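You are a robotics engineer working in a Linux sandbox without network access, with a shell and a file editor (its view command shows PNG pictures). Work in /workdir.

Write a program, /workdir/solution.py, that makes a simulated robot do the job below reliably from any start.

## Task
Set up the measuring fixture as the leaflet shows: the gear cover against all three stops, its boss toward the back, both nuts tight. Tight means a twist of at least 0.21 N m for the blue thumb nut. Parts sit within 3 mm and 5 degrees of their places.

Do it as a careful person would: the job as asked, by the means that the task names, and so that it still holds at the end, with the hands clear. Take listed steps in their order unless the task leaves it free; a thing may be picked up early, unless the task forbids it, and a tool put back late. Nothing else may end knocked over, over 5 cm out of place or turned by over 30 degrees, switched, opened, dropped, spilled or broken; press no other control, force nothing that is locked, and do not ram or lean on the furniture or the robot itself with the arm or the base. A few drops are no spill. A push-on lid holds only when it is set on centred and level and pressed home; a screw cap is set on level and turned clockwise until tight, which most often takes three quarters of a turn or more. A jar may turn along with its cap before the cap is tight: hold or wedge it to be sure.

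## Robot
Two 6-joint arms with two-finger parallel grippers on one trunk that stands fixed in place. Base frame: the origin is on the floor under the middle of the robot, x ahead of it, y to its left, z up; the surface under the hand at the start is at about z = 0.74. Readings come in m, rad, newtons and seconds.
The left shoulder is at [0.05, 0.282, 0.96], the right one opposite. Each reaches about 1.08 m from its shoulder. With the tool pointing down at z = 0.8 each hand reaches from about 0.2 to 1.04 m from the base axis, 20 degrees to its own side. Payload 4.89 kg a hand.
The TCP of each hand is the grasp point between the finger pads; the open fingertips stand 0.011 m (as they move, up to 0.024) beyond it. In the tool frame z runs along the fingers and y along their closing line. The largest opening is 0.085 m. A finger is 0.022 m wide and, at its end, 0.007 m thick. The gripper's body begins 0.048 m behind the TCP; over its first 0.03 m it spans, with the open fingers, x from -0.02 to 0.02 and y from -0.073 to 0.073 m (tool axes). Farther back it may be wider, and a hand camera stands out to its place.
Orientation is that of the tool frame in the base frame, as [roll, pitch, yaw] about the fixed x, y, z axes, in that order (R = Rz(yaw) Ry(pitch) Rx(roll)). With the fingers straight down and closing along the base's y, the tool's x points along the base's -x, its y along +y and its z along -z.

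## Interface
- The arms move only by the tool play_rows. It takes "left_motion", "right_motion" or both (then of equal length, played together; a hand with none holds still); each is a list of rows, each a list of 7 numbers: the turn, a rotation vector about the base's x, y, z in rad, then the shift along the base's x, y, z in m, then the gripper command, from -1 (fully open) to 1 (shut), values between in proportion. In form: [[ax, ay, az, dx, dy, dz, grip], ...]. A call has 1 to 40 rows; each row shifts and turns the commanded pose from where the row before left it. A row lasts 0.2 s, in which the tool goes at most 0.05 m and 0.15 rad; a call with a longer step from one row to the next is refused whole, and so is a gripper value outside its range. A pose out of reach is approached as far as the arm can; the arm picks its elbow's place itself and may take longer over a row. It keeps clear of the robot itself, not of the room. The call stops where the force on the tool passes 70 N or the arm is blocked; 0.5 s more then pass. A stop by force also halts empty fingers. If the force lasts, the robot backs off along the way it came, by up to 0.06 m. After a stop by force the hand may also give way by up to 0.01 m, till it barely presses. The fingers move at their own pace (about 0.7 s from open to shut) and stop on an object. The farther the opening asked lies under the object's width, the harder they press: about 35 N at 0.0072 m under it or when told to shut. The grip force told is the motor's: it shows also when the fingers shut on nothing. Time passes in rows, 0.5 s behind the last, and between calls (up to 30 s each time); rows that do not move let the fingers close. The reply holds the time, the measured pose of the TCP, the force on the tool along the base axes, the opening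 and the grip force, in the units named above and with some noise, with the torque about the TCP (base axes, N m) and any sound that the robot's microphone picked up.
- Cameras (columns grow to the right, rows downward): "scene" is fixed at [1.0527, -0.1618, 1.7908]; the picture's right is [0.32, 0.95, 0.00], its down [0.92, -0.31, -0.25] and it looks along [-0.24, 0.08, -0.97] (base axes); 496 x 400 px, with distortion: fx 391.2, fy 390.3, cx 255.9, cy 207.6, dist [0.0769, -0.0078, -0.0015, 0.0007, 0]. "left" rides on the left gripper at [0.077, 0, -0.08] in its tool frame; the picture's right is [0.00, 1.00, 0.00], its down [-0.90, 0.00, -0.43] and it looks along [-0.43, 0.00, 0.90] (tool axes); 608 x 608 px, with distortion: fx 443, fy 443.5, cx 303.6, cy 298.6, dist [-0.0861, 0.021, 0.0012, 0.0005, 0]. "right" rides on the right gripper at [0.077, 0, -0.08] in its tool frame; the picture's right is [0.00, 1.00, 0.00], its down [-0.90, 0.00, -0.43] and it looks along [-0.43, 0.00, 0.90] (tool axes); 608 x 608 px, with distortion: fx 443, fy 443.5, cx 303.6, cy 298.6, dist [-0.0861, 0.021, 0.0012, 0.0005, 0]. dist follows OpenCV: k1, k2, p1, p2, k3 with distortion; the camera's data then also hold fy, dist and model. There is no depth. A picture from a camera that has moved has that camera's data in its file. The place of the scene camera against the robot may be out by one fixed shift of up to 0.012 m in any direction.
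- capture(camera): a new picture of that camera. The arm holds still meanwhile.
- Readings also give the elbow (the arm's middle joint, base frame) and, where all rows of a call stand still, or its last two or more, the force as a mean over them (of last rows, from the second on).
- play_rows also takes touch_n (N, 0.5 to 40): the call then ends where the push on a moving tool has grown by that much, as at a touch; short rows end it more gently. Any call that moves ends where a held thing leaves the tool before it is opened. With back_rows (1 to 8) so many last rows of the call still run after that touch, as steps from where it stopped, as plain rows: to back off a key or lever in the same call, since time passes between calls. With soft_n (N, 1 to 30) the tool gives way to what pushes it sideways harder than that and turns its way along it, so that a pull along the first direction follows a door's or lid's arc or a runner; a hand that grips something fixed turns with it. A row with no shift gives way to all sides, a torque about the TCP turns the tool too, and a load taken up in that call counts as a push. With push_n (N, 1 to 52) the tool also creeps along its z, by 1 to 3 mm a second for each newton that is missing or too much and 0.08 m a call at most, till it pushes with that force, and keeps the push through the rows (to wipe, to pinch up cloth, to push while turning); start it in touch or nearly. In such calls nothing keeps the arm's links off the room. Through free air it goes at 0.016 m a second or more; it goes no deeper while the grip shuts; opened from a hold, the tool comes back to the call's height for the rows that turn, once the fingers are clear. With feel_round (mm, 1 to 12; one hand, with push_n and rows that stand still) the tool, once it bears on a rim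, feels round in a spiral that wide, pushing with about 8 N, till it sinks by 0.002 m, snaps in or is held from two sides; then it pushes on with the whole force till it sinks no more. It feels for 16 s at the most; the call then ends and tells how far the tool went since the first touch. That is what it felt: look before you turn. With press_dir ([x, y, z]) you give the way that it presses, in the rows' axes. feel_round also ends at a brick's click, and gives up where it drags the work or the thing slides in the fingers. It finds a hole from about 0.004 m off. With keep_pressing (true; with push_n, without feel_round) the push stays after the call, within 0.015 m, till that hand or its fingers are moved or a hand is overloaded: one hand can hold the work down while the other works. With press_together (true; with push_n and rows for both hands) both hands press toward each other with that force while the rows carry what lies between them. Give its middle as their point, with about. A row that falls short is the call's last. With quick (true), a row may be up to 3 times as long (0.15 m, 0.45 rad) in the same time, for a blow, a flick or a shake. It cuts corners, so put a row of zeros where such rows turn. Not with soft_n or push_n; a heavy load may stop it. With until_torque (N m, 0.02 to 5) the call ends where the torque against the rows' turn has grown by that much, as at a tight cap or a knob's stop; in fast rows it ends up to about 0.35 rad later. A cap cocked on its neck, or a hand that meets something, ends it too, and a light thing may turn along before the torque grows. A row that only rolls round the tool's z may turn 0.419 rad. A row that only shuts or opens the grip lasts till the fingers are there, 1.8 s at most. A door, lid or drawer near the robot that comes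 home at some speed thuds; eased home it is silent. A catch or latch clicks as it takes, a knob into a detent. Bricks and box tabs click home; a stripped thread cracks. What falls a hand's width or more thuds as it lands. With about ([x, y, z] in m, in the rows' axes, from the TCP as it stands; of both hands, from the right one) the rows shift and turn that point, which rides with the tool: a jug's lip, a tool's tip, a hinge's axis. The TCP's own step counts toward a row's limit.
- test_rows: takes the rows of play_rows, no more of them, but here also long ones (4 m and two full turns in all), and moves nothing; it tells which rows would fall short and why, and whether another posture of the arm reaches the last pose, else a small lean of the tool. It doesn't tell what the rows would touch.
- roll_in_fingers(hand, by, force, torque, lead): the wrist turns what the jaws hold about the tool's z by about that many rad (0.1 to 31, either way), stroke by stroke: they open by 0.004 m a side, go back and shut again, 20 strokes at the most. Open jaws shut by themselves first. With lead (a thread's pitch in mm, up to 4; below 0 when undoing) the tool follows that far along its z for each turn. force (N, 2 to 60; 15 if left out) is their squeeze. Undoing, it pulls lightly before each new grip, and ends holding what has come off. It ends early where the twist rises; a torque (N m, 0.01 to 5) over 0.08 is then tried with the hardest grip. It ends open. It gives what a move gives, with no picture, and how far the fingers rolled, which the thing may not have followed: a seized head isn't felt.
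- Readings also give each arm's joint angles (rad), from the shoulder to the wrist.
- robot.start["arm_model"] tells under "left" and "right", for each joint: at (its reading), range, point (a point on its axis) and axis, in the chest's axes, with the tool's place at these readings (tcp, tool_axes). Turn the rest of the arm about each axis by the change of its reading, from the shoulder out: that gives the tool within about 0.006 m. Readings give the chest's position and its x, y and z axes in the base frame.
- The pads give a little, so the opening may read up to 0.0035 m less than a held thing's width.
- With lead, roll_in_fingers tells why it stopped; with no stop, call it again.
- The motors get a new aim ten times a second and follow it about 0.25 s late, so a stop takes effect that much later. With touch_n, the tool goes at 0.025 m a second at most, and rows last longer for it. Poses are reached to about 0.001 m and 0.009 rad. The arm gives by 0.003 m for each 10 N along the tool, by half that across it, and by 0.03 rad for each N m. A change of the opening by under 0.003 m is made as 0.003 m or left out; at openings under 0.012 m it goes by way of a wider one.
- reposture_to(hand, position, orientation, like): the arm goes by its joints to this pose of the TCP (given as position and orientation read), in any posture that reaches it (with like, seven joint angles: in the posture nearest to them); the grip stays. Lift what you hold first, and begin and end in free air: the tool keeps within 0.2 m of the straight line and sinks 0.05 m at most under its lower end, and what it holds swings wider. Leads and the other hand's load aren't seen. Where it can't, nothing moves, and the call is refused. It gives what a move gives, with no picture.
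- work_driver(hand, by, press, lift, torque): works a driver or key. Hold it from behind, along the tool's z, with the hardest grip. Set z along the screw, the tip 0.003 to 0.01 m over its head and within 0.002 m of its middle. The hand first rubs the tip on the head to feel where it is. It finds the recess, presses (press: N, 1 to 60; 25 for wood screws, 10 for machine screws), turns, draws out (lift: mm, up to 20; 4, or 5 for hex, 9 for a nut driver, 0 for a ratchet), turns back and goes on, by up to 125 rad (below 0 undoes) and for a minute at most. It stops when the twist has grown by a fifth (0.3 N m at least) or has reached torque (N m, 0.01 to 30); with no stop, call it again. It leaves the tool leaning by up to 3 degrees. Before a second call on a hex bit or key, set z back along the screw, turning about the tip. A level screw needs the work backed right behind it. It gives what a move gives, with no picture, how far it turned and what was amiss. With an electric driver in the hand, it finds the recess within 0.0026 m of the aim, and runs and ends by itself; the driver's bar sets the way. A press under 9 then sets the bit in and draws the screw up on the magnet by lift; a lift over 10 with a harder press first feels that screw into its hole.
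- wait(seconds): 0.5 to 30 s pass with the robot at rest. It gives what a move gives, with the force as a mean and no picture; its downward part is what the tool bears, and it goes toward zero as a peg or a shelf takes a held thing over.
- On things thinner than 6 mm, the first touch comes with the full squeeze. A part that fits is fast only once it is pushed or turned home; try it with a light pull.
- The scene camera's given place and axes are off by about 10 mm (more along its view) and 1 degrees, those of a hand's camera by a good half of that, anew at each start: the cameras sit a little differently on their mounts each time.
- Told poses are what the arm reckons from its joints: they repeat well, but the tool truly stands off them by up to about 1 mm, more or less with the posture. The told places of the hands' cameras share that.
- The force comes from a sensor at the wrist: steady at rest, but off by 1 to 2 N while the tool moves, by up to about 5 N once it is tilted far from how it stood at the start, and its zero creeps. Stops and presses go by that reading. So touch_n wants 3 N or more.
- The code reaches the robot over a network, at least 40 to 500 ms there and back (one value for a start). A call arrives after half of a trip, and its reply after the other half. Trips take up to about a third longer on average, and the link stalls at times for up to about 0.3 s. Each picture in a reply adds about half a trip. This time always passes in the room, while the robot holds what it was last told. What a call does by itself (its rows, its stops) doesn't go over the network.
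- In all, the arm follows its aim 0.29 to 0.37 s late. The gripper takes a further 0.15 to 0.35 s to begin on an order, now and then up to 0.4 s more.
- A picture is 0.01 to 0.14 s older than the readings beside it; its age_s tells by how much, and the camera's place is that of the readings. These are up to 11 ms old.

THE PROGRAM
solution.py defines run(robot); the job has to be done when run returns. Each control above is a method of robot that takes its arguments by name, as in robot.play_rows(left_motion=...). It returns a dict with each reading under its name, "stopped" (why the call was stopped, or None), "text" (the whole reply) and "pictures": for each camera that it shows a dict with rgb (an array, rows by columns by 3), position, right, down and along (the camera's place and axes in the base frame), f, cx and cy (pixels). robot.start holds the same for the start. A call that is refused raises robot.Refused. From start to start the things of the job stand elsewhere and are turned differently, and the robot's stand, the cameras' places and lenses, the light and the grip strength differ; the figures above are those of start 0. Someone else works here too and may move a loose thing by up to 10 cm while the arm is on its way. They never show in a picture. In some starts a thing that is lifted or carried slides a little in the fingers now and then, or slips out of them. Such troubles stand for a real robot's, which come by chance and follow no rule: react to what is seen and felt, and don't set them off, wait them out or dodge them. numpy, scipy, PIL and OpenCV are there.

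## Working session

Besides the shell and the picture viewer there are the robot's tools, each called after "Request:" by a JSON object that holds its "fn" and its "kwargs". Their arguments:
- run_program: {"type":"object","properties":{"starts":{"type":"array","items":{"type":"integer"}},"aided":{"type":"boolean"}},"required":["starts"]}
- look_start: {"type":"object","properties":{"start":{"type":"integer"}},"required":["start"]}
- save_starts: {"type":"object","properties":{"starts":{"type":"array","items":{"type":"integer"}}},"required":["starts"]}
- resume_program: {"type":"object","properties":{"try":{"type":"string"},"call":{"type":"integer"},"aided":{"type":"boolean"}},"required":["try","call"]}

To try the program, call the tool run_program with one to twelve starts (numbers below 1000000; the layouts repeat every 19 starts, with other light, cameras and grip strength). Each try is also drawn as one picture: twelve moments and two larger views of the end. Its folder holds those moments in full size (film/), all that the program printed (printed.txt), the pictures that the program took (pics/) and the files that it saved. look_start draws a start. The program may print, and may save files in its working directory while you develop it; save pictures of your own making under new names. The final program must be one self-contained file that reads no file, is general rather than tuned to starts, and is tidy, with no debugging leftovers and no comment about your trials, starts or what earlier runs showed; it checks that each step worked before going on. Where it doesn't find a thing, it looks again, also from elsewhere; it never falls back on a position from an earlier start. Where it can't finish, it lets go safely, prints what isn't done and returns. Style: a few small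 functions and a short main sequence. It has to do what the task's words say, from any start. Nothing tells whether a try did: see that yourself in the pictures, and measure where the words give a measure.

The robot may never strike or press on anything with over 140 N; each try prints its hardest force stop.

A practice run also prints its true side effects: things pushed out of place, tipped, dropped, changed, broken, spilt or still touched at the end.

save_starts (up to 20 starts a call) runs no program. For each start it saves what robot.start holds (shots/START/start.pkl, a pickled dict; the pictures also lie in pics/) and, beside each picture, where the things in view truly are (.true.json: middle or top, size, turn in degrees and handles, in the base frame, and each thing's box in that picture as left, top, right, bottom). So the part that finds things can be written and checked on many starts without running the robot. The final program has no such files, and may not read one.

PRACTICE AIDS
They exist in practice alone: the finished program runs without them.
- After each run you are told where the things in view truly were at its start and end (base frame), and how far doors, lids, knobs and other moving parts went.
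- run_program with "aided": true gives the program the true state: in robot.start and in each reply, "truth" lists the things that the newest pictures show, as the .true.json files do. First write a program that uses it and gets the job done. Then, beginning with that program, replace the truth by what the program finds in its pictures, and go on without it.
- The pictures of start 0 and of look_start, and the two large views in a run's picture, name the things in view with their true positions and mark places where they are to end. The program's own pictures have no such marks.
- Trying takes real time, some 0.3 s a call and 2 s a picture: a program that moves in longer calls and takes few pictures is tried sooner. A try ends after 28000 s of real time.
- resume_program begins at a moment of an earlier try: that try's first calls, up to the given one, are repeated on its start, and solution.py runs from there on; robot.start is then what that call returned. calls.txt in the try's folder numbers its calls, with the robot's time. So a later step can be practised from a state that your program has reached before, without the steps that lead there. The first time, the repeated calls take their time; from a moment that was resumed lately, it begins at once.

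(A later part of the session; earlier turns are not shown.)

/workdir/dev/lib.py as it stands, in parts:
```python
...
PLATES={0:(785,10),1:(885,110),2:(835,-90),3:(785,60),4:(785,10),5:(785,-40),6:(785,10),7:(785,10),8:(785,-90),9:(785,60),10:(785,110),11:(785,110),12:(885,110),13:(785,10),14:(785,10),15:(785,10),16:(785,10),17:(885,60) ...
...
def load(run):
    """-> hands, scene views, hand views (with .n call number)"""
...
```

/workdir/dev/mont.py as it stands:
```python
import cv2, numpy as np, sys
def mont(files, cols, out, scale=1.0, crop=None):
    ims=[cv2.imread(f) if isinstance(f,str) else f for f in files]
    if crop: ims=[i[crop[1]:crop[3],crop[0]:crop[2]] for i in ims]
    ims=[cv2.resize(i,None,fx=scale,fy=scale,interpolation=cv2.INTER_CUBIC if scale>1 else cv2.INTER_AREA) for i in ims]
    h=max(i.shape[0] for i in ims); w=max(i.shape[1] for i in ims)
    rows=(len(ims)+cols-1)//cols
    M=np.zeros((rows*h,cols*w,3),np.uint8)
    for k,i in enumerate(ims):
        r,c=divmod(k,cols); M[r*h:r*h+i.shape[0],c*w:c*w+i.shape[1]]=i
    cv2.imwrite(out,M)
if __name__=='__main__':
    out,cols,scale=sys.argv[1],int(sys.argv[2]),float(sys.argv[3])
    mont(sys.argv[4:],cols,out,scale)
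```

Request:
{"fn": "run_program", "kwargs": {"starts": [83,84,85,86,87,89,90,91,92,96,107,112], "aided": false}}

```text
start 83: the program ran to its end; ended at 716 s after 324 calls; force stops 0; side effects: none; picture: runs/023_start83/film.png
truly, at the start (base frame, m): short rest peg middle [0.742, -0.225, 0.763], turned -51.0 degrees; short rest peg middle [0.668, -0.062, 0.763], turned 48.0 degrees; short rest peg middle [0.777, -0.322, 0.763], turned 2.0 degrees; tall stop peg middle [0.809, -0.279, 0.756], turned -94.0 degrees; tall stop peg middle [0.797, -0.141, 0.769], turned 22.0 degrees; tall stop peg middle [0.594, -0.159, 0.748], turned 88.0 degrees; gear cover middle [0.729, 0.342, 0.762], turned -139.0 degrees; strap clamp middle [0.925, -0.283, 0.756], turned 90.0 degrees; strap clamp middle [0.953, -0.217, 0.753], turned 0.0 degrees; blue thumb nut middle [0.855, 0.2, 0.756], turned 90.0 degrees; blue thumb nut middle [0.855, 0.28, 0.756], turned 90.0 degrees; fixture leaflet middle [0.515, 0.08, 0.873], turned 90.0 degrees; grid plate middle [0.785, 0.01, 0.786], turned 90.0 degrees; fixture kit board middle [0.785, 0.01, 0.759], turned 90.0 degrees
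truly, at the end (base frame, m): tall stop peg middle [0.74, -0.019, 0.773], turned -120.0 degrees; tall stop peg middle [0.771, -0.05, 0.773], turned 9.0 degrees; tall stop peg middle [0.74, 0.04, 0.773], turned 45.0 degrees; gear cover middle [0.78, 0.006, 0.796], turned 90.0 degrees; strap clamp middle [0.801, -0.051, 0.784], turned 90.0 degrees; strap clamp middle [0.801, 0.072, 0.784], turned -90.0 degrees; blue thumb nut middle [0.8, -0.049, 0.812], turned 59.0 degrees; blue thumb nut middle [0.8, 0.071, 0.812], turned 54.0 degrees
The nut at B6 is tightened with 0.32 N m.
The nut at B2 is tightened with 0.32 N m.
The fixture is set up.

start 84: the program ran to its end; ended at 731 s after 302 calls; force stops 0; side effects: none; picture: runs/023_start84/film.png
truly, at the start (base frame, m): short rest peg middle [0.649, -0.394, 0.763], turned -18.0 degrees; short rest peg middle [0.65, -0.185, 0.763], turned 176.0 degrees; short rest peg middle [0.708, -0.456, 0.755], turned 168.0 degrees; tall stop peg middle [0.795, -0.292, 0.769], turned -103.0 degrees; tall stop peg middle [0.647, -0.438, 0.769], turned -144.0 degrees; tall stop peg middle [0.677, -0.22, 0.769], turned -148.0 degrees; gear cover middle [0.758, 0.171, 0.762], turned -107.0 degrees; strap clamp middle [0.891, -0.403, 0.756], turned -45.0 degrees; strap clamp middle [0.876, -0.264, 0.768], turned 99.0 degrees; blue thumb nut middle [0.855, 0.1, 0.756], turned 90.0 degrees; blue thumb nut middle [0.855, 0.18, 0.756], turned 90.0 degrees; fixture leaflet middle [0.511, 0.004, 0.873], turned 90.0 degrees; grid plate middle [0.785, -0.09, 0.786], turned 90.0 degrees; fixture kit board middle [0.785, -0.09, 0.759], turned 90.0 degrees
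truly, at the end (base frame, m): short rest peg middle [0.8, -0.12, 0.767], turned -80.0 degrees; short rest peg middle [0.8, -0.059, 0.767], turned -112.0 degrees; tall stop peg middle [0.74, -0.119, 0.773], turned -117.0 degrees; tall stop peg middle [0.77, -0.15, 0.773], turned -135.0 degrees; tall stop peg middle [0.74, -0.06, 0.773], turned -153.0 degrees; gear cover middle [0.78, -0.095, 0.796], turned 90.0 degrees; strap clamp middle [0.8, -0.151, 0.784], turned 90.0 degrees; strap clamp middle [0.801, -0.028, 0.784], turned -90.0 degrees; blue thumb nut middle [0.8, -0.149, 0.812], turned 53.0 degrees; blue thumb nut middle [0.8, -0.029, 0.812], turned 45.0 degrees
Setback: stopped in row 4 (right hand): the held thing left the tool; the commanded pose is now the measured one.
The nut at B6 is tightened with 0.35 N m.
The nut at B2 is tightened with 0.33 N m.
The fixture is set up.

start 85: the program ran to its end; ended at 785 s after 333 calls; force stops 0; side effects: none; picture: runs/023_start85/film.png
truly, at the start (base frame, m): short rest peg middle [0.652, -0.236, 0.763], turned -58.0 degrees; short rest peg middle [0.694, 0.081, 0.763], turned 172.0 degrees; short rest peg middle [0.729, -0.304, 0.755], turned 124.0 degrees; tall stop peg middle [0.693, -0.286, 0.769], turned 119.0 degrees; tall stop peg middle [0.797, -0.194, 0.769], turned -57.0 degrees; tall stop peg middle [0.663, -0.062, 0.769], turned 6.0 degrees; gear cover middle [0.723, 0.335, 0.762], turned 51.0 degrees; strap clamp middle [0.972, -0.277, 0.748], turned 65.0 degrees; strap clamp middle [0.885, -0.138, 0.756], turned -179.0 degrees; blue thumb nut middle [0.855, 0.25, 0.756], turned 90.0 degrees; blue thumb nut middle [0.855, 0.33, 0.756], turned 90.0 degrees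; fixture leaflet middle [0.515, 0.13, 0.873], turned 90.0 degrees; grid plate middle [0.785, 0.06, 0.786], turned 90.0 degrees; fixture kit board middle [0.785, 0.06, 0.759], turned 90.0 degrees
truly, at the end (base frame, m): tall stop peg middle [0.77, 0.0, 0.773], turned 117.0 degrees; tall stop peg middle [0.74, 0.09, 0.773], turned -63.0 degrees; tall stop peg middle [0.74, 0.03, 0.773], turned 9.0 degrees; gear cover middle [0.78, 0.055, 0.796], turned 90.0 degrees; strap clamp middle [0.8, 0.122, 0.784], turned -90.0 degrees; strap clamp middle [0.8, -0.001, 0.784], turned 90.0 degrees; blue thumb nut middle [0.8, 0.12, 0.812], turned 49.0 degrees; blue thumb nut middle [0.8, 0.0, 0.812], turned 52.0 degrees
Setback: stopped in row 6 (left hand): the held thing left the tool; the commanded pose is now the measured one.
Setback: a thumb nut is not where it was.
The nut at B6 is tightened with 0.30 N m.
The nut at B2 is tightened with 0.30 N m.
The fixture is set up.

start 86: the program ran to its end; ended at 770 s after 333 calls; force stops 0; side effects: none; picture: runs/023_start86/film.png
truly, at the start (base frame, m): short rest peg middle [0.643, -0.243, 0.763], turned -152.0 degrees; short rest peg middle [0.603, -0.098, 0.755], turned -56.0 degrees; short rest peg middle [0.695, -0.264, 0.755], turned 14.0 degrees; tall stop peg middle [0.776, -0.244, 0.769], turned 132.0 degrees; tall stop peg middle [0.791, -0.152, 0.769], turned 81.0 degrees; tall stop peg middle [0.688, 0.089, 0.769], turned 104.0 degrees; gear cover middle [0.692, 0.351, 0.762], turned 52.0 degrees; strap clamp middle [0.867, -0.194, 0.756], turned -79.0 degrees; strap clamp middle [0.925, -0.104, 0.756], turned -120.0 degrees; blue thumb nut middle [0.855, 0.3, 0.756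], turned 90.0 degrees; blue thumb nut middle [0.783, 0.429, 0.756], turned -104.0 degrees; fixture leaflet middle [0.515, 0.18, 0.873], turned 90.0 degrees; grid plate middle [0.785, 0.11, 0.786], turned 90.0 degrees; fixture kit board middle [0.785, 0.11, 0.759], turned 90.0 degrees
truly, at the end (base frame, m): tall stop peg middle [0.74, 0.14, 0.773], turned 135.0 degrees; tall stop peg middle [0.739, 0.08, 0.773], turned 81.0 degrees; tall stop peg middle [0.77, 0.049, 0.773], turned 117.0 degrees; gear cover middle [0.779, 0.105, 0.796], turned 90.0 degrees; strap clamp middle [0.8, 0.048, 0.784], turned 90.0 degrees; strap clamp middle [0.8, 0.172, 0.784], turned -90.0 degrees; blue thumb nut middle [0.8, 0.17, 0.812], turned 51.0 degrees; blue thumb nut middle [0.8, 0.05, 0.812], turned -147.0 degrees
Setback: a rest peg is not where it was.
Setback: no rest peg can be taken up.
Setback: the rest peg does not go into its place.
The nut at B6 is tightened with 0.36 N m.
The nut at B2 is tightened with 0.37 N m.
The fixture is set up.

start 87: the program ran to its end; ended at 645 s after 313 calls; force stops 0; side effects: none; picture: runs/023_start87/film.png
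truly, at the start (base frame, m): short rest peg middle [0.825, -0.203, 0.763], turned 153.0 degrees; short rest peg middle [0.616, -0.073, 0.755], turned 72.0 degrees; short rest peg middle [0.816, -0.159, 0.763], turned 35.0 degrees; tall stop peg middle [0.823, -0.036, 0.769], turned -111.0 degrees; tall stop peg middle [0.683, -0.221, 0.769], turned -49.0 degrees; tall stop peg middle [0.636, 0.007, 0.769], turned 100.0 degrees; gear cover middle [0.711, 0.387, 0.762], turned 144.0 degrees; strap clamp middle [0.925, -0.241, 0.753], turned -126.0 degrees; strap clamp middle [0.912, -0.044, 0.756], turned 139.0 degrees; blue thumb nut middle [0.855, 0.3, 0.756], turned 90.0 degrees; blue thumb nut middle [0.855, 0.38, 0.756], turned 90.0 degrees; fixture leaflet middle [0.515, 0.18, 0.873], turned 90.0 degrees; grid plate middle [0.785, 0.11, 0.786], turned 90.0 degrees; fixture kit board middle [0.785, 0.11, 0.759], turned 90.0 degrees
truly, at the end (base frame, m): tall stop peg middle [0.74, 0.14, 0.773], turned -117.0 degrees; tall stop peg middle [0.739, 0.08, 0.773], turned -46.0 degrees; tall stop peg middle [0.77, 0.049, 0.773], turned 134.0 degrees; gear cover middle [0.779, 0.105, 0.796], turned 89.0 degrees; strap clamp middle [0.8, 0.049, 0.784], turned 89.0 degrees; strap clamp middle [0.799, 0.172, 0.784], turned -90.0 degrees; blue thumb nut middle [0.8, 0.17, 0.812], turned 46.0 degrees; blue thumb nut middle [0.8, 0.05, 0.812], turned 62.0 degrees
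The nut at B6 is tightened with 0.29 N m.
The nut at B2 is tightened with 0.27 N m.
The fixture is set up.

start 89: the program ran to its end; ended at 674 s after 310 calls; force stops 0; side effects: none; picture: runs/023_start89/film.png
truly, at the start (base frame, m): short rest peg middle [0.797, -0.243, 0.763], turned -141.0 degrees; short rest peg middle [0.674, 0.023, 0.763], turned -90.0 degrees; short rest peg middle [0.722, -0.244, 0.763], turned 7.0 degrees; tall stop peg middle [0.808, -0.209, 0.769], turned 114.0 degrees; tall stop peg middle [0.73, -0.316, 0.769], turned 57.0 degrees; tall stop peg middle [0.605, -0.209, 0.761], turned -147.0 degrees; gear cover middle [0.75, 0.234, 0.762], turned 58.0 degrees; strap clamp middle [0.963, -0.26, 0.753], turned -3.0 degrees; strap clamp middle [0.961, -0.341, 0.748], turned 52.0 degrees; blue thumb nut middle [0.855, 0.2, 0.756], turned 90.0 degrees; blue thumb nut middle [0.855, 0.28, 0.756], turned 90.0 degrees; fixture leaflet middle [0.515, 0.08, 0.873], turned 90.0 degrees; grid plate middle [0.785, 0.01, 0.786], turned 90.0 degrees; fixture kit board middle [0.785, 0.01, 0.759], turned 90.0 degrees
truly, at the end (base frame, m): tall stop peg middle [0.74, -0.02, 0.773], turned 117.0 degrees; tall stop peg middle [0.74, 0.04, 0.773], turned -153.0 degrees; tall stop peg middle [0.77, -0.05, 0.773], turned -154.0 degrees; gear cover middle [0.78, 0.006, 0.796], turned 89.0 degrees; strap clamp middle [0.8, 0.072, 0.784], turned -90.0 degrees; strap clamp middle [0.8, -0.051, 0.784], turned 90.0 degrees; blue thumb nut middle [0.8, -0.05, 0.812], turned 59.0 degrees; blue thumb nut middle [0.8, 0.07, 0.812], turned 52.0 degrees
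Setback: stopped in row 4 (right hand): the held thing left the tool; the commanded pose is now the measured one.
The nut at B6 is tightened with 0.32 N m.
The nut at B2 is tightened with 0.34 N m.
The fixture is set up.

start 90: the program ran to its end; ended at 574 s after 281 calls; force stops 0; side effects: none; picture: runs/023_start90/film.png
truly, at the start (base frame, m): short rest peg middle [0.821, -0.26, 0.763], turned -101.0 degrees; short rest peg middle [0.695, -0.115, 0.763], turned -10.0 degrees; short rest peg middle [0.66, -0.332, 0.763], turned -173.0 degrees; tall stop peg middle [0.721, -0.248, 0.769], turned -115.0 degrees; tall stop peg middle [0.649, -0.284, 0.769], turned -59.0 degrees; tall stop peg middle [0.689, 0.063, 0.769], turned -145.0 degrees; gear cover middle [0.693, 0.256, 0.762], turned 90.0 degrees; strap clamp middle [0.945, -0.266, 0.752], turned 118.0 degrees; strap clamp middle [0.898, -0.147, 0.756], turned -150.0 degrees; blue thumb nut middle [0.855, 0.2, 0.756], turned 90.0 degrees; blue thumb nut middle [0.855, 0.28, 0.756], turned 90.0 degrees; fixture leaflet middle [0.515, 0.08, 0.873], turned 90.0 degrees; grid plate middle [0.785, 0.01, 0.786], turned 90.0 degrees; fixture kit board middle [0.785, 0.01, 0.759], turned 90.0 degrees
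truly, at the end (base frame, m): tall stop peg middle [0.77, -0.051, 0.773], turned -117.0 degrees; tall stop peg middle [0.74, -0.02, 0.773], turned -49.0 degrees; tall stop peg middle [0.74, 0.04, 0.773], turned -153.0 degrees; gear cover middle [0.78, 0.005, 0.796], turned 90.0 degrees; strap clamp middle [0.801, 0.071, 0.784], turned -90.0 degrees; strap clamp middle [0.8, -0.052, 0.784], turned 90.0 degrees; blue thumb nut middle [0.8, -0.05, 0.812], turned 48.0 degrees; blue thumb nut middle [0.8, 0.07, 0.812], turned 54.0 degrees
The nut at B6 is tightened with 0.41 N m.
The nut at B2 is tightened with 0.43 N m.
The fixture is set up.

start 91: the program ran to its end; ended at 811 s after 406 calls; force stops 0; side effects: none; picture: runs/023_start91/film.png
truly, at the start (base frame, m): short rest peg middle [0.731, -0.288, 0.763], turned -143.0 degrees; short rest peg middle [0.664, -0.005, 0.763], turned -11.0 degrees; short rest peg middle [0.765, -0.225, 0.765], turned 90.0 degrees; tall stop peg middle [0.824, -0.295, 0.769], turned -89.0 degrees; tall stop peg middle [0.799, -0.225, 0.769], turned 108.0 degrees; tall stop peg middle [0.732, -0.161, 0.769], turned -147.0 degrees; gear cover middle [0.7, 0.3, 0.762], turned -76.0 degrees; strap clamp middle [0.961, -0.145, 0.751], turned 111.0 degrees; strap clamp middle [0.905, -0.272, 0.756], turned -92.0 degrees; blue thumb nut middle [0.855, 0.2, 0.756], turned 90.0 degrees; blue thumb nut middle [0.781, 0.283, 0.756], turned -50.0 degrees; fixture leaflet middle [0.515, 0.08, 0.873], turned 90.0 degrees; grid plate middle [0.785, 0.01, 0.786], turned 90.0 degrees; fixture kit board middle [0.785, 0.01, 0.759], turned 90.0 degrees
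truly, at the end (base frame, m): tall stop peg middle [0.739, -0.02, 0.773], turned -99.0 degrees; tall stop peg middle [0.74, 0.04, 0.773], turned 115.0 degrees; tall stop peg middle [0.77, -0.05, 0.773], turned -153.0 degrees; gear cover middle [0.779, 0.005, 0.796], turned 89.0 degrees; strap clamp middle [0.8, 0.072, 0.784], turned -90.0 degrees; strap clamp middle [0.8, -0.051, 0.784], turned 90.0 degrees; blue thumb nut middle [0.8, -0.05, 0.812], turned 52.0 degrees; blue thumb nut middle [0.8, 0.07, 0.812], turned -87.0 degrees
Setback: the fingers did not get hold of a rest peg.
Setback: no rest peg can be taken up.
Setback: no rest peg can be taken up.
Setback: a rest peg is not where it was.
The nut at B6 is tightened with 0.29 N m.
The nut at B2 is tightened with 0.28 N m.
The fixture is set up.

start 92: the program ran to its end; ended at 612 s after 289 calls; force stops 0; side effects: none; picture: runs/023_start92/film.png
truly, at the start (base frame, m): short rest peg middle [0.814, -0.192, 0.763], turned 92.0 degrees; short rest peg middle [0.67, 0.129, 0.763], turned -72.0 degrees; short rest peg middle [0.805, -0.303, 0.763], turned 11.0 degrees; tall stop peg middle [0.796, -0.356, 0.761], turned 107.0 degrees; tall stop peg middle [0.729, -0.276, 0.769], turned 9.0 degrees; tall stop peg middle [0.651, -0.158, 0.756], turned 89.0 degrees; gear cover middle [0.719, 0.28, 0.762], turned 157.0 degrees; strap clamp middle [0.91, -0.257, 0.766], turned 173.0 degrees; strap clamp middle [0.93, -0.179, 0.756], turned 116.0 degrees; blue thumb nut middle [0.855, 0.2, 0.756], turned 90.0 degrees; blue thumb nut middle [0.779, 0.36, 0.756], turned 163.0 degrees; fixture leaflet middle [0.515, 0.08, 0.873], turned 90.0 degrees; grid plate middle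 [0.785, 0.01, 0.786], turned 90.0 degrees; fixture kit board middle [0.785, 0.01, 0.759], turned 90.0 degrees
truly, at the end (base frame, m): tall stop peg middle [0.77, -0.051, 0.773], turned 117.0 degrees; tall stop peg middle [0.739, -0.02, 0.773], turned 9.0 degrees; tall stop peg middle [0.74, 0.04, 0.773], turned -27.0 degrees; gear cover middle [0.779, 0.005, 0.796], turned 89.0 degrees; strap clamp middle [0.801, 0.072, 0.784], turned -90.0 degrees; strap clamp middle [0.8, -0.051, 0.784], turned 90.0 degrees; blue thumb nut middle [0.8, -0.05, 0.812], turned 56.0 degrees; blue thumb nut middle [0.8, 0.07, 0.812], turned 125.0 degrees
The nut at B6 is tightened with 0.36 N m.
The nut at B2 is tightened with 0.41 N m.
The fixture is set up.

start 96: the program ran to its end; ended at 1045 s after 420 calls; force stops 0; side effects: none; picture: runs/023_start96/film.png
truly, at the start (base frame, m): short rest peg middle [0.779, -0.259, 0.755], turned -37.0 degrees; short rest peg middle [0.838, -0.034, 0.763], turned -34.0 degrees; short rest peg middle [0.71, -0.17, 0.755], turned 130.0 degrees; tall stop peg middle [0.83, -0.199, 0.76], turned -138.0 degrees; tall stop peg middle [0.714, -0.12, 0.761], turned -167.0 degrees; tall stop peg middle [0.91, -0.087, 0.756], turned 91.0 degrees; gear cover middle [0.809, 0.408, 0.762], turned 29.0 degrees; strap clamp middle [1.023, -0.174, 0.756], turned -143.0 degrees; strap clamp middle [1.008, -0.081, 0.756], turned -151.0 degrees; blue thumb nut middle [0.955, 0.3, 0.756], turned 90.0 degrees; blue thumb nut middle [0.955, 0.38, 0.756], turned 90.0 degrees; fixture leaflet middle [0.615, 0.18, 0.873], turned 90.0 degrees
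truly, at the end (base frame, m): tall stop peg middle [0.839, 0.08, 0.773], turned 117.0 degrees; tall stop peg middle [0.87, 0.05, 0.773], turned -99.0 degrees; tall stop peg middle [0.84, 0.14, 0.773], turned -171.0 degrees; gear cover middle [0.879, 0.106, 0.796], turned 90.0 degrees; strap clamp middle [0.9, 0.049, 0.784], turned 89.0 degrees; strap clamp middle [0.9, 0.172, 0.784], turned -90.0 degrees; blue thumb nut middle [0.9, 0.05, 0.812], turned 62.0 degrees; blue thumb nut middle [0.9, 0.17, 0.812], turned 48.0 degrees
Setback: the fingers did not get hold of a stop peg.
Setback: the fingers did not get hold of a stop peg.
Setback: stopped in row 4 (right hand): the held thing left the tool; the commanded pose is now the measured one.
The nut at B6 is tightened with 0.32 N m.
The nut at B2 is tightened with 0.32 N m.
The fixture is set up.

start 107: the program ran to its end; ended at 814 s after 365 calls; force stops 0; side effects: none; picture: runs/023_start107/film.png
truly, at the start (base frame, m): short rest peg middle [0.76, -0.246, 0.763], turned 117.0 degrees; short rest peg middle [0.754, 0.123, 0.763], turned -167.0 degrees; short rest peg middle [0.721, -0.141, 0.755], turned 88.0 degrees; tall stop peg middle [0.84, -0.231, 0.769], turned 52.0 degrees; tall stop peg middle [0.73, -0.201, 0.769], turned 96.0 degrees; tall stop peg middle [0.741, 0.075, 0.769], turned -112.0 degrees; gear cover middle [0.778, 0.423, 0.762], turned -124.0 degrees; strap clamp middle [1.002, -0.283, 0.751], turned 14.0 degrees; strap clamp middle [1.07, -0.057, 0.753], turned -28.0 degrees; blue thumb nut middle [0.955, 0.3, 0.756], turned 90.0 degrees; blue thumb nut middle [0.955, 0.38, 0.756], turned 90.0 degrees; fixture leaflet middle [0.605, 0.204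, 0.873], turned 90.0 degrees; grid plate middle [0.885, 0.11, 0.786], turned 90.0 degrees; fixture kit board middle [0.885, 0.11, 0.759], turned 90.0 degrees
truly, at the end (base frame, m): tall stop peg middle [0.84, 0.14, 0.773], turned 76.0 degrees; tall stop peg middle [0.839, 0.08, 0.773], turned 99.0 degrees; tall stop peg middle [0.87, 0.05, 0.773], turned -63.0 degrees; gear cover middle [0.879, 0.105, 0.796], turned 89.0 degrees; strap clamp middle [0.9, 0.172, 0.784], turned -90.0 degrees; strap clamp middle [0.899, 0.049, 0.784], turned 89.0 degrees; blue thumb nut middle [0.9, 0.05, 0.812], turned 56.0 degrees; blue thumb nut middle [0.9, 0.17, 0.812], turned 58.0 degrees; fixture leaflet middle [0.605, 0.204, 0.873], turned 90.0 degrees
The nut at B6 is tightened with 0.33 N m.
The nut at B2 is tightened with 0.31 N m.
The fixture is set up.

start 112: the program ran to its end; ended at 706 s after 331 calls; force stops 0; side effects: none; picture: runs/023_start112/film.png
truly, at the start (base frame, m): short rest peg middle [0.74, -0.202, 0.763], turned 126.0 degrees; short rest peg middle [0.788, 0.017, 0.763], turned 136.0 degrees; short rest peg middle [0.918, -0.223, 0.763], turned 170.0 degrees; tall stop peg middle [0.689, -0.289, 0.748], turned 89.0 degrees; tall stop peg middle [0.906, -0.287, 0.769], turned -153.0 degrees; tall stop peg middle [0.754, -0.077, 0.756], turned -126.0 degrees; gear cover middle [0.786, 0.3, 0.762], turned 45.0 degrees; strap clamp middle [1.041, -0.305, 0.753], turned -65.0 degrees; strap clamp middle [1.029, -0.121, 0.756], turned -63.0 degrees; blue thumb nut middle [0.955, 0.25, 0.756], turned 90.0 degrees; blue thumb nut middle [0.877, 0.376, 0.756], turned -95.0 degrees; fixture leaflet middle [0.615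, 0.13, 0.873], turned 90.0 degrees
truly, at the end (base frame, m): tall stop peg middle [0.84, 0.03, 0.773], turned -6.0 degrees; tall stop peg middle [0.87, -0.001, 0.773], turned -135.0 degrees; tall stop peg middle [0.84, 0.09, 0.773], turned 28.0 degrees; gear cover middle [0.88, 0.055, 0.796], turned 90.0 degrees; strap clamp middle [0.9, -0.002, 0.784], turned 90.0 degrees; strap clamp middle [0.9, 0.121, 0.784], turned -90.0 degrees; blue thumb nut middle [0.9, 0.0, 0.812], turned 40.0 degrees; blue thumb nut middle [0.9, 0.12, 0.812], turned -131.0 degrees
The nut at B6 is tightened with 0.35 N m.
The nut at B2 is tightened with 0.36 N m.
The fixture is set up.
```

```bash
cd /workdir && md5sum solution.py runs/023_start83/solution.py && ls runs/023_start83/film | tr '\n' ' ' && python3 - <<'E'
import sys,glob,cv2,json,os
import numpy as np
sys.path.insert(0,'/workdir/dev')
from mont import mont
from lib import PLATES
close=[];wide=[]
for k in [83,84,85,86,87,89,90,91,92,96,107,112]:
    d=f'runs/023_start{k}'
    f=sorted(glob.glob(d+'/pics/*.png'),key=lambda f:int(os.path.basename(f).split('_')[0]))[-1]
    P=json.load(open(f[:-4]+'.json')); im=cv2.imread(f)
    x,y=PLATES[k%19]
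    pts=np.array([(x+a,y+b,795) for a,b in ((-85,-125),(-85,125),(85,125),(85,-125))])/1000-P['position']
    loc=pts@np.array([P['right'],P['down'],P['along']]).T
    uv=(loc[:,:2]/loc[:,2:]*P['f']+(P['cx'],P['cy'])).astype(np.float32)
    H=cv2.getPerspectiveTransform(uv,np.float32([(0,0),(375,0),(375,255),(0,255)]))
    t=cv2.warpPerspective(im,H,(375,255)); cv2.putText(t,str(k),(5,22),0,.8,(0,255,255),2); close.append(t)
    e=cv2.imread(d+'/film.png')[400:600,996:1244]; e=cv2.resize(e,(316,255)); cv2.putText(e,str(k),(5,22),0,.8,(0,255,255),2); wide.append(e)
mont(close+wide,4,'dev/a.png')
E
rm -rf __pycache__
```

```text
0179990f2981fe613a0375372a116b5a  solution.py
0179990f2981fe613a0375372a116b5a  runs/023_start83/solution.py
00_0s.png 01_25s.png 02_71s.png 03_96s.png 04_124s.png 05_155s.png 06_221s.png 07_279s.png 08_350s.png 09_440s.png 10_613s.png 11_716s.png 
```

View /workdir/dev/a.png

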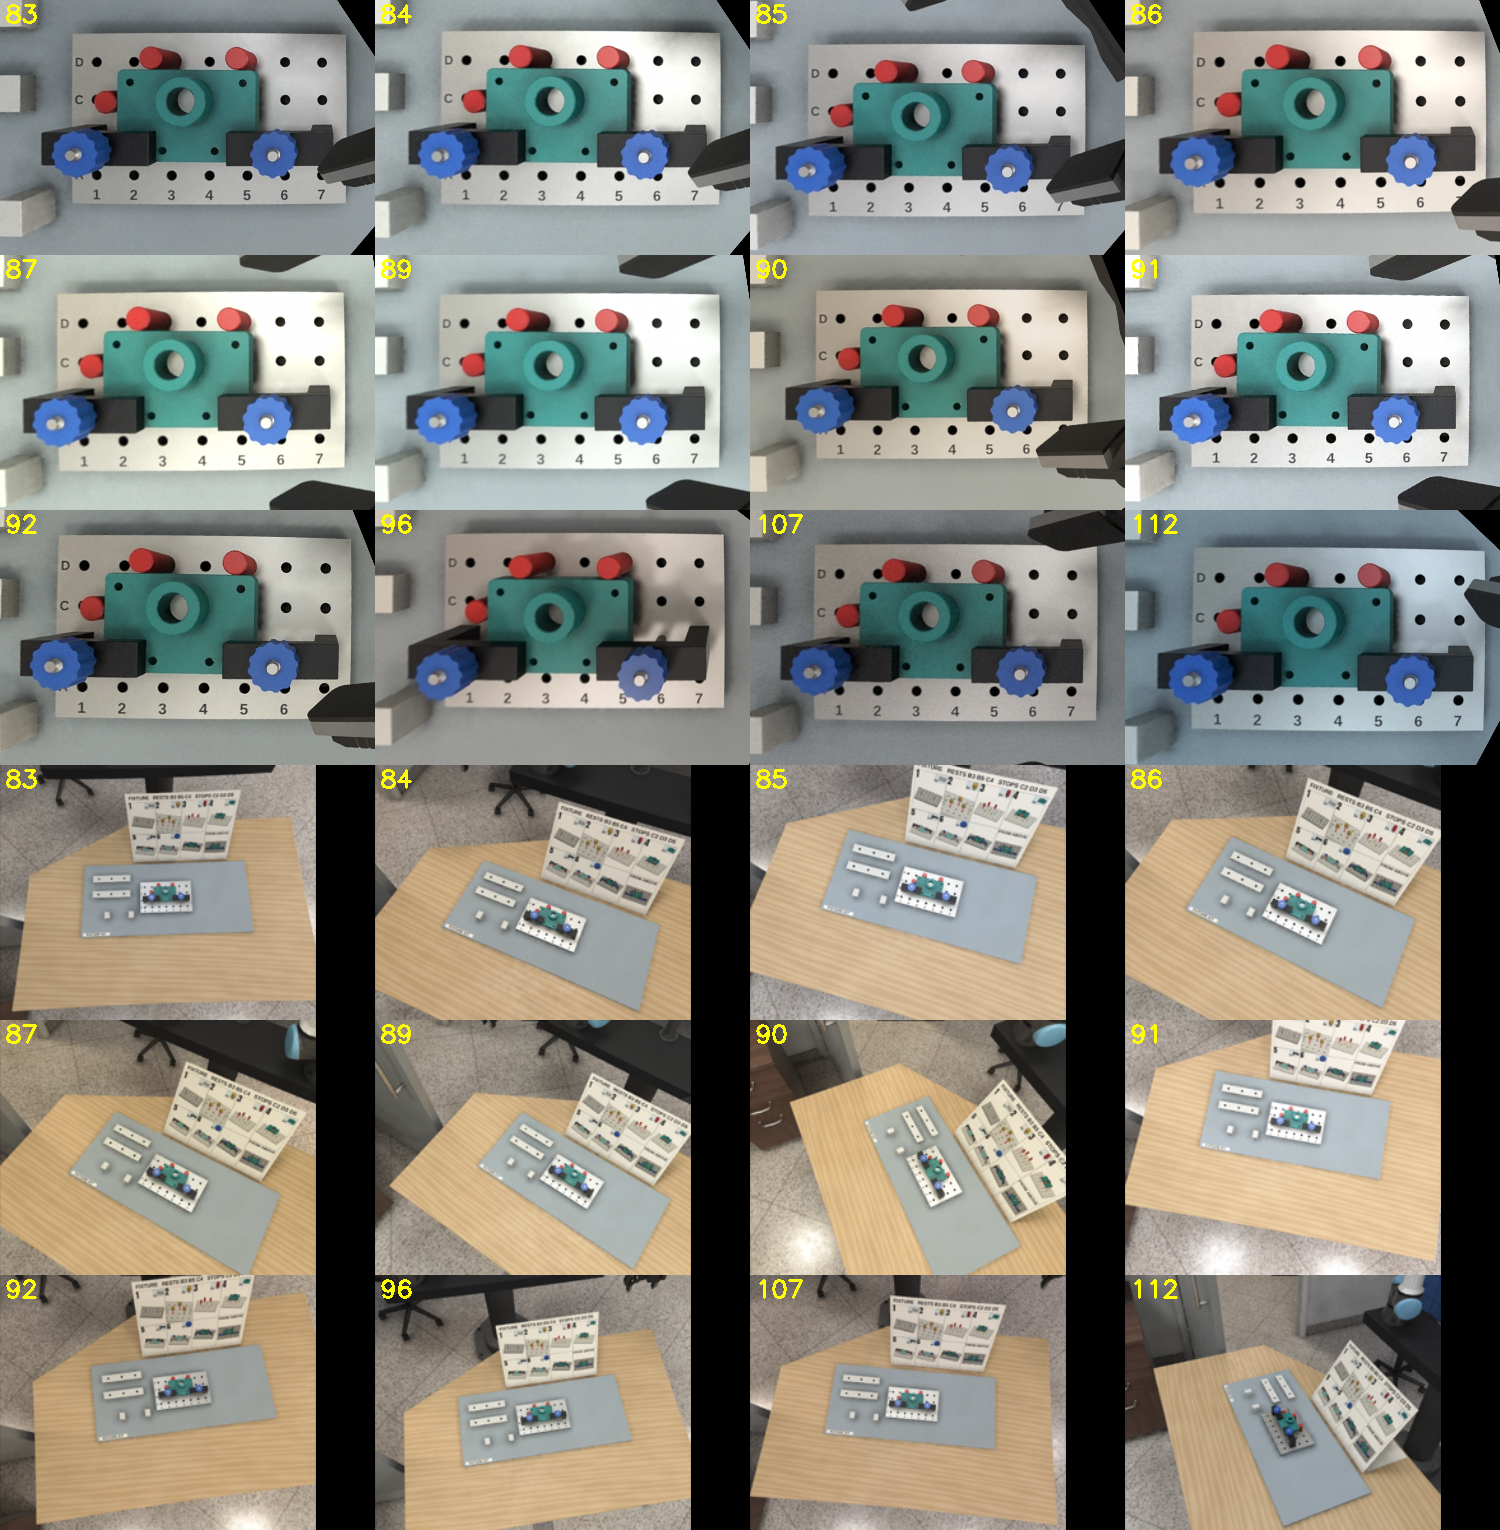

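```bash
cd /workdir && md5sum solution.py dev/final_v6.py && python3 -m py_compile solution.py && wc -l solution.py && ls runs/023 | head -30 && grep -nE "open\(|imwrite|np\.save|pickle|truth" solution.py | head
```

```text
0179990f2981fe613a0375372a116b5a  solution.py
0179990f2981fe613a0375372a116b5a  dev/final_v6.py
1598 solution.pyls: cannot access 'runs/023': No such file or directory
```

```bash
cd /workdir && ls | head -40; ls -d runs/* 2>/dev/null | tail -15; echo ---; grep -nE "open\(|imwrite|np\.save|pickle|truth" solution.py | head; echo ---; tail -45 solution.py
```

```text
__pycache__
dev
pics
runs
shots
solution.py
start0
runs/022_start80
runs/022_start81
runs/022_start82
runs/023_start107
runs/023_start112
runs/023_start83
runs/023_start84
runs/023_start85
runs/023_start86
runs/023_start87
runs/023_start89
runs/023_start90
runs/023_start91
runs/023_start92
runs/023_start96
---
---
def assemble(world):
    """Each step passes over what is done already, so the whole can be begun again after a mishap."""
    for place in PEG_PLACES:
        bring(world, place)
    inspect(world)
    seat_cover(world)
    for place in CLAMP_PLACES:
        bring(world, place)
    nuts = [bring(world, place) for place in NUT_PLACES]
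    inspect(world)
    seat_cover(world)
    for nut in nuts:
        if not nut.tight:
            tighten(world, nut)
    inspect(world)
    seat_cover(world)


def persist(step, world, tries):
    for left in reversed(range(tries)):
        try:
            return step(world)
        except Mishap as mishap:
            world.set_back(mishap)
            if not left or world.setbacks > PATIENCE:
                raise


def undone(world):
    slack = [part.place for part in world.parts if part.kind is NUT and part.place and not part.tight]
    return ", ".join(f"{place.kind.name} at {place.name}" for place in empty_places(world) + slack)


def run(robot):
    world = World(robot)
    try:
        persist(find_workplace, world, 3)
        persist(survey, world, 2)
        persist(assemble, world, 5)
        print("The fixture is set up.")
    except Mishap as mishap:
        print(f"Not finished: {mishap}. Not done: {undone(world) or 'the last check'}.")
    with suppress(Mishap):
        if world.plate is not None:
            world.park(world.hands)
```

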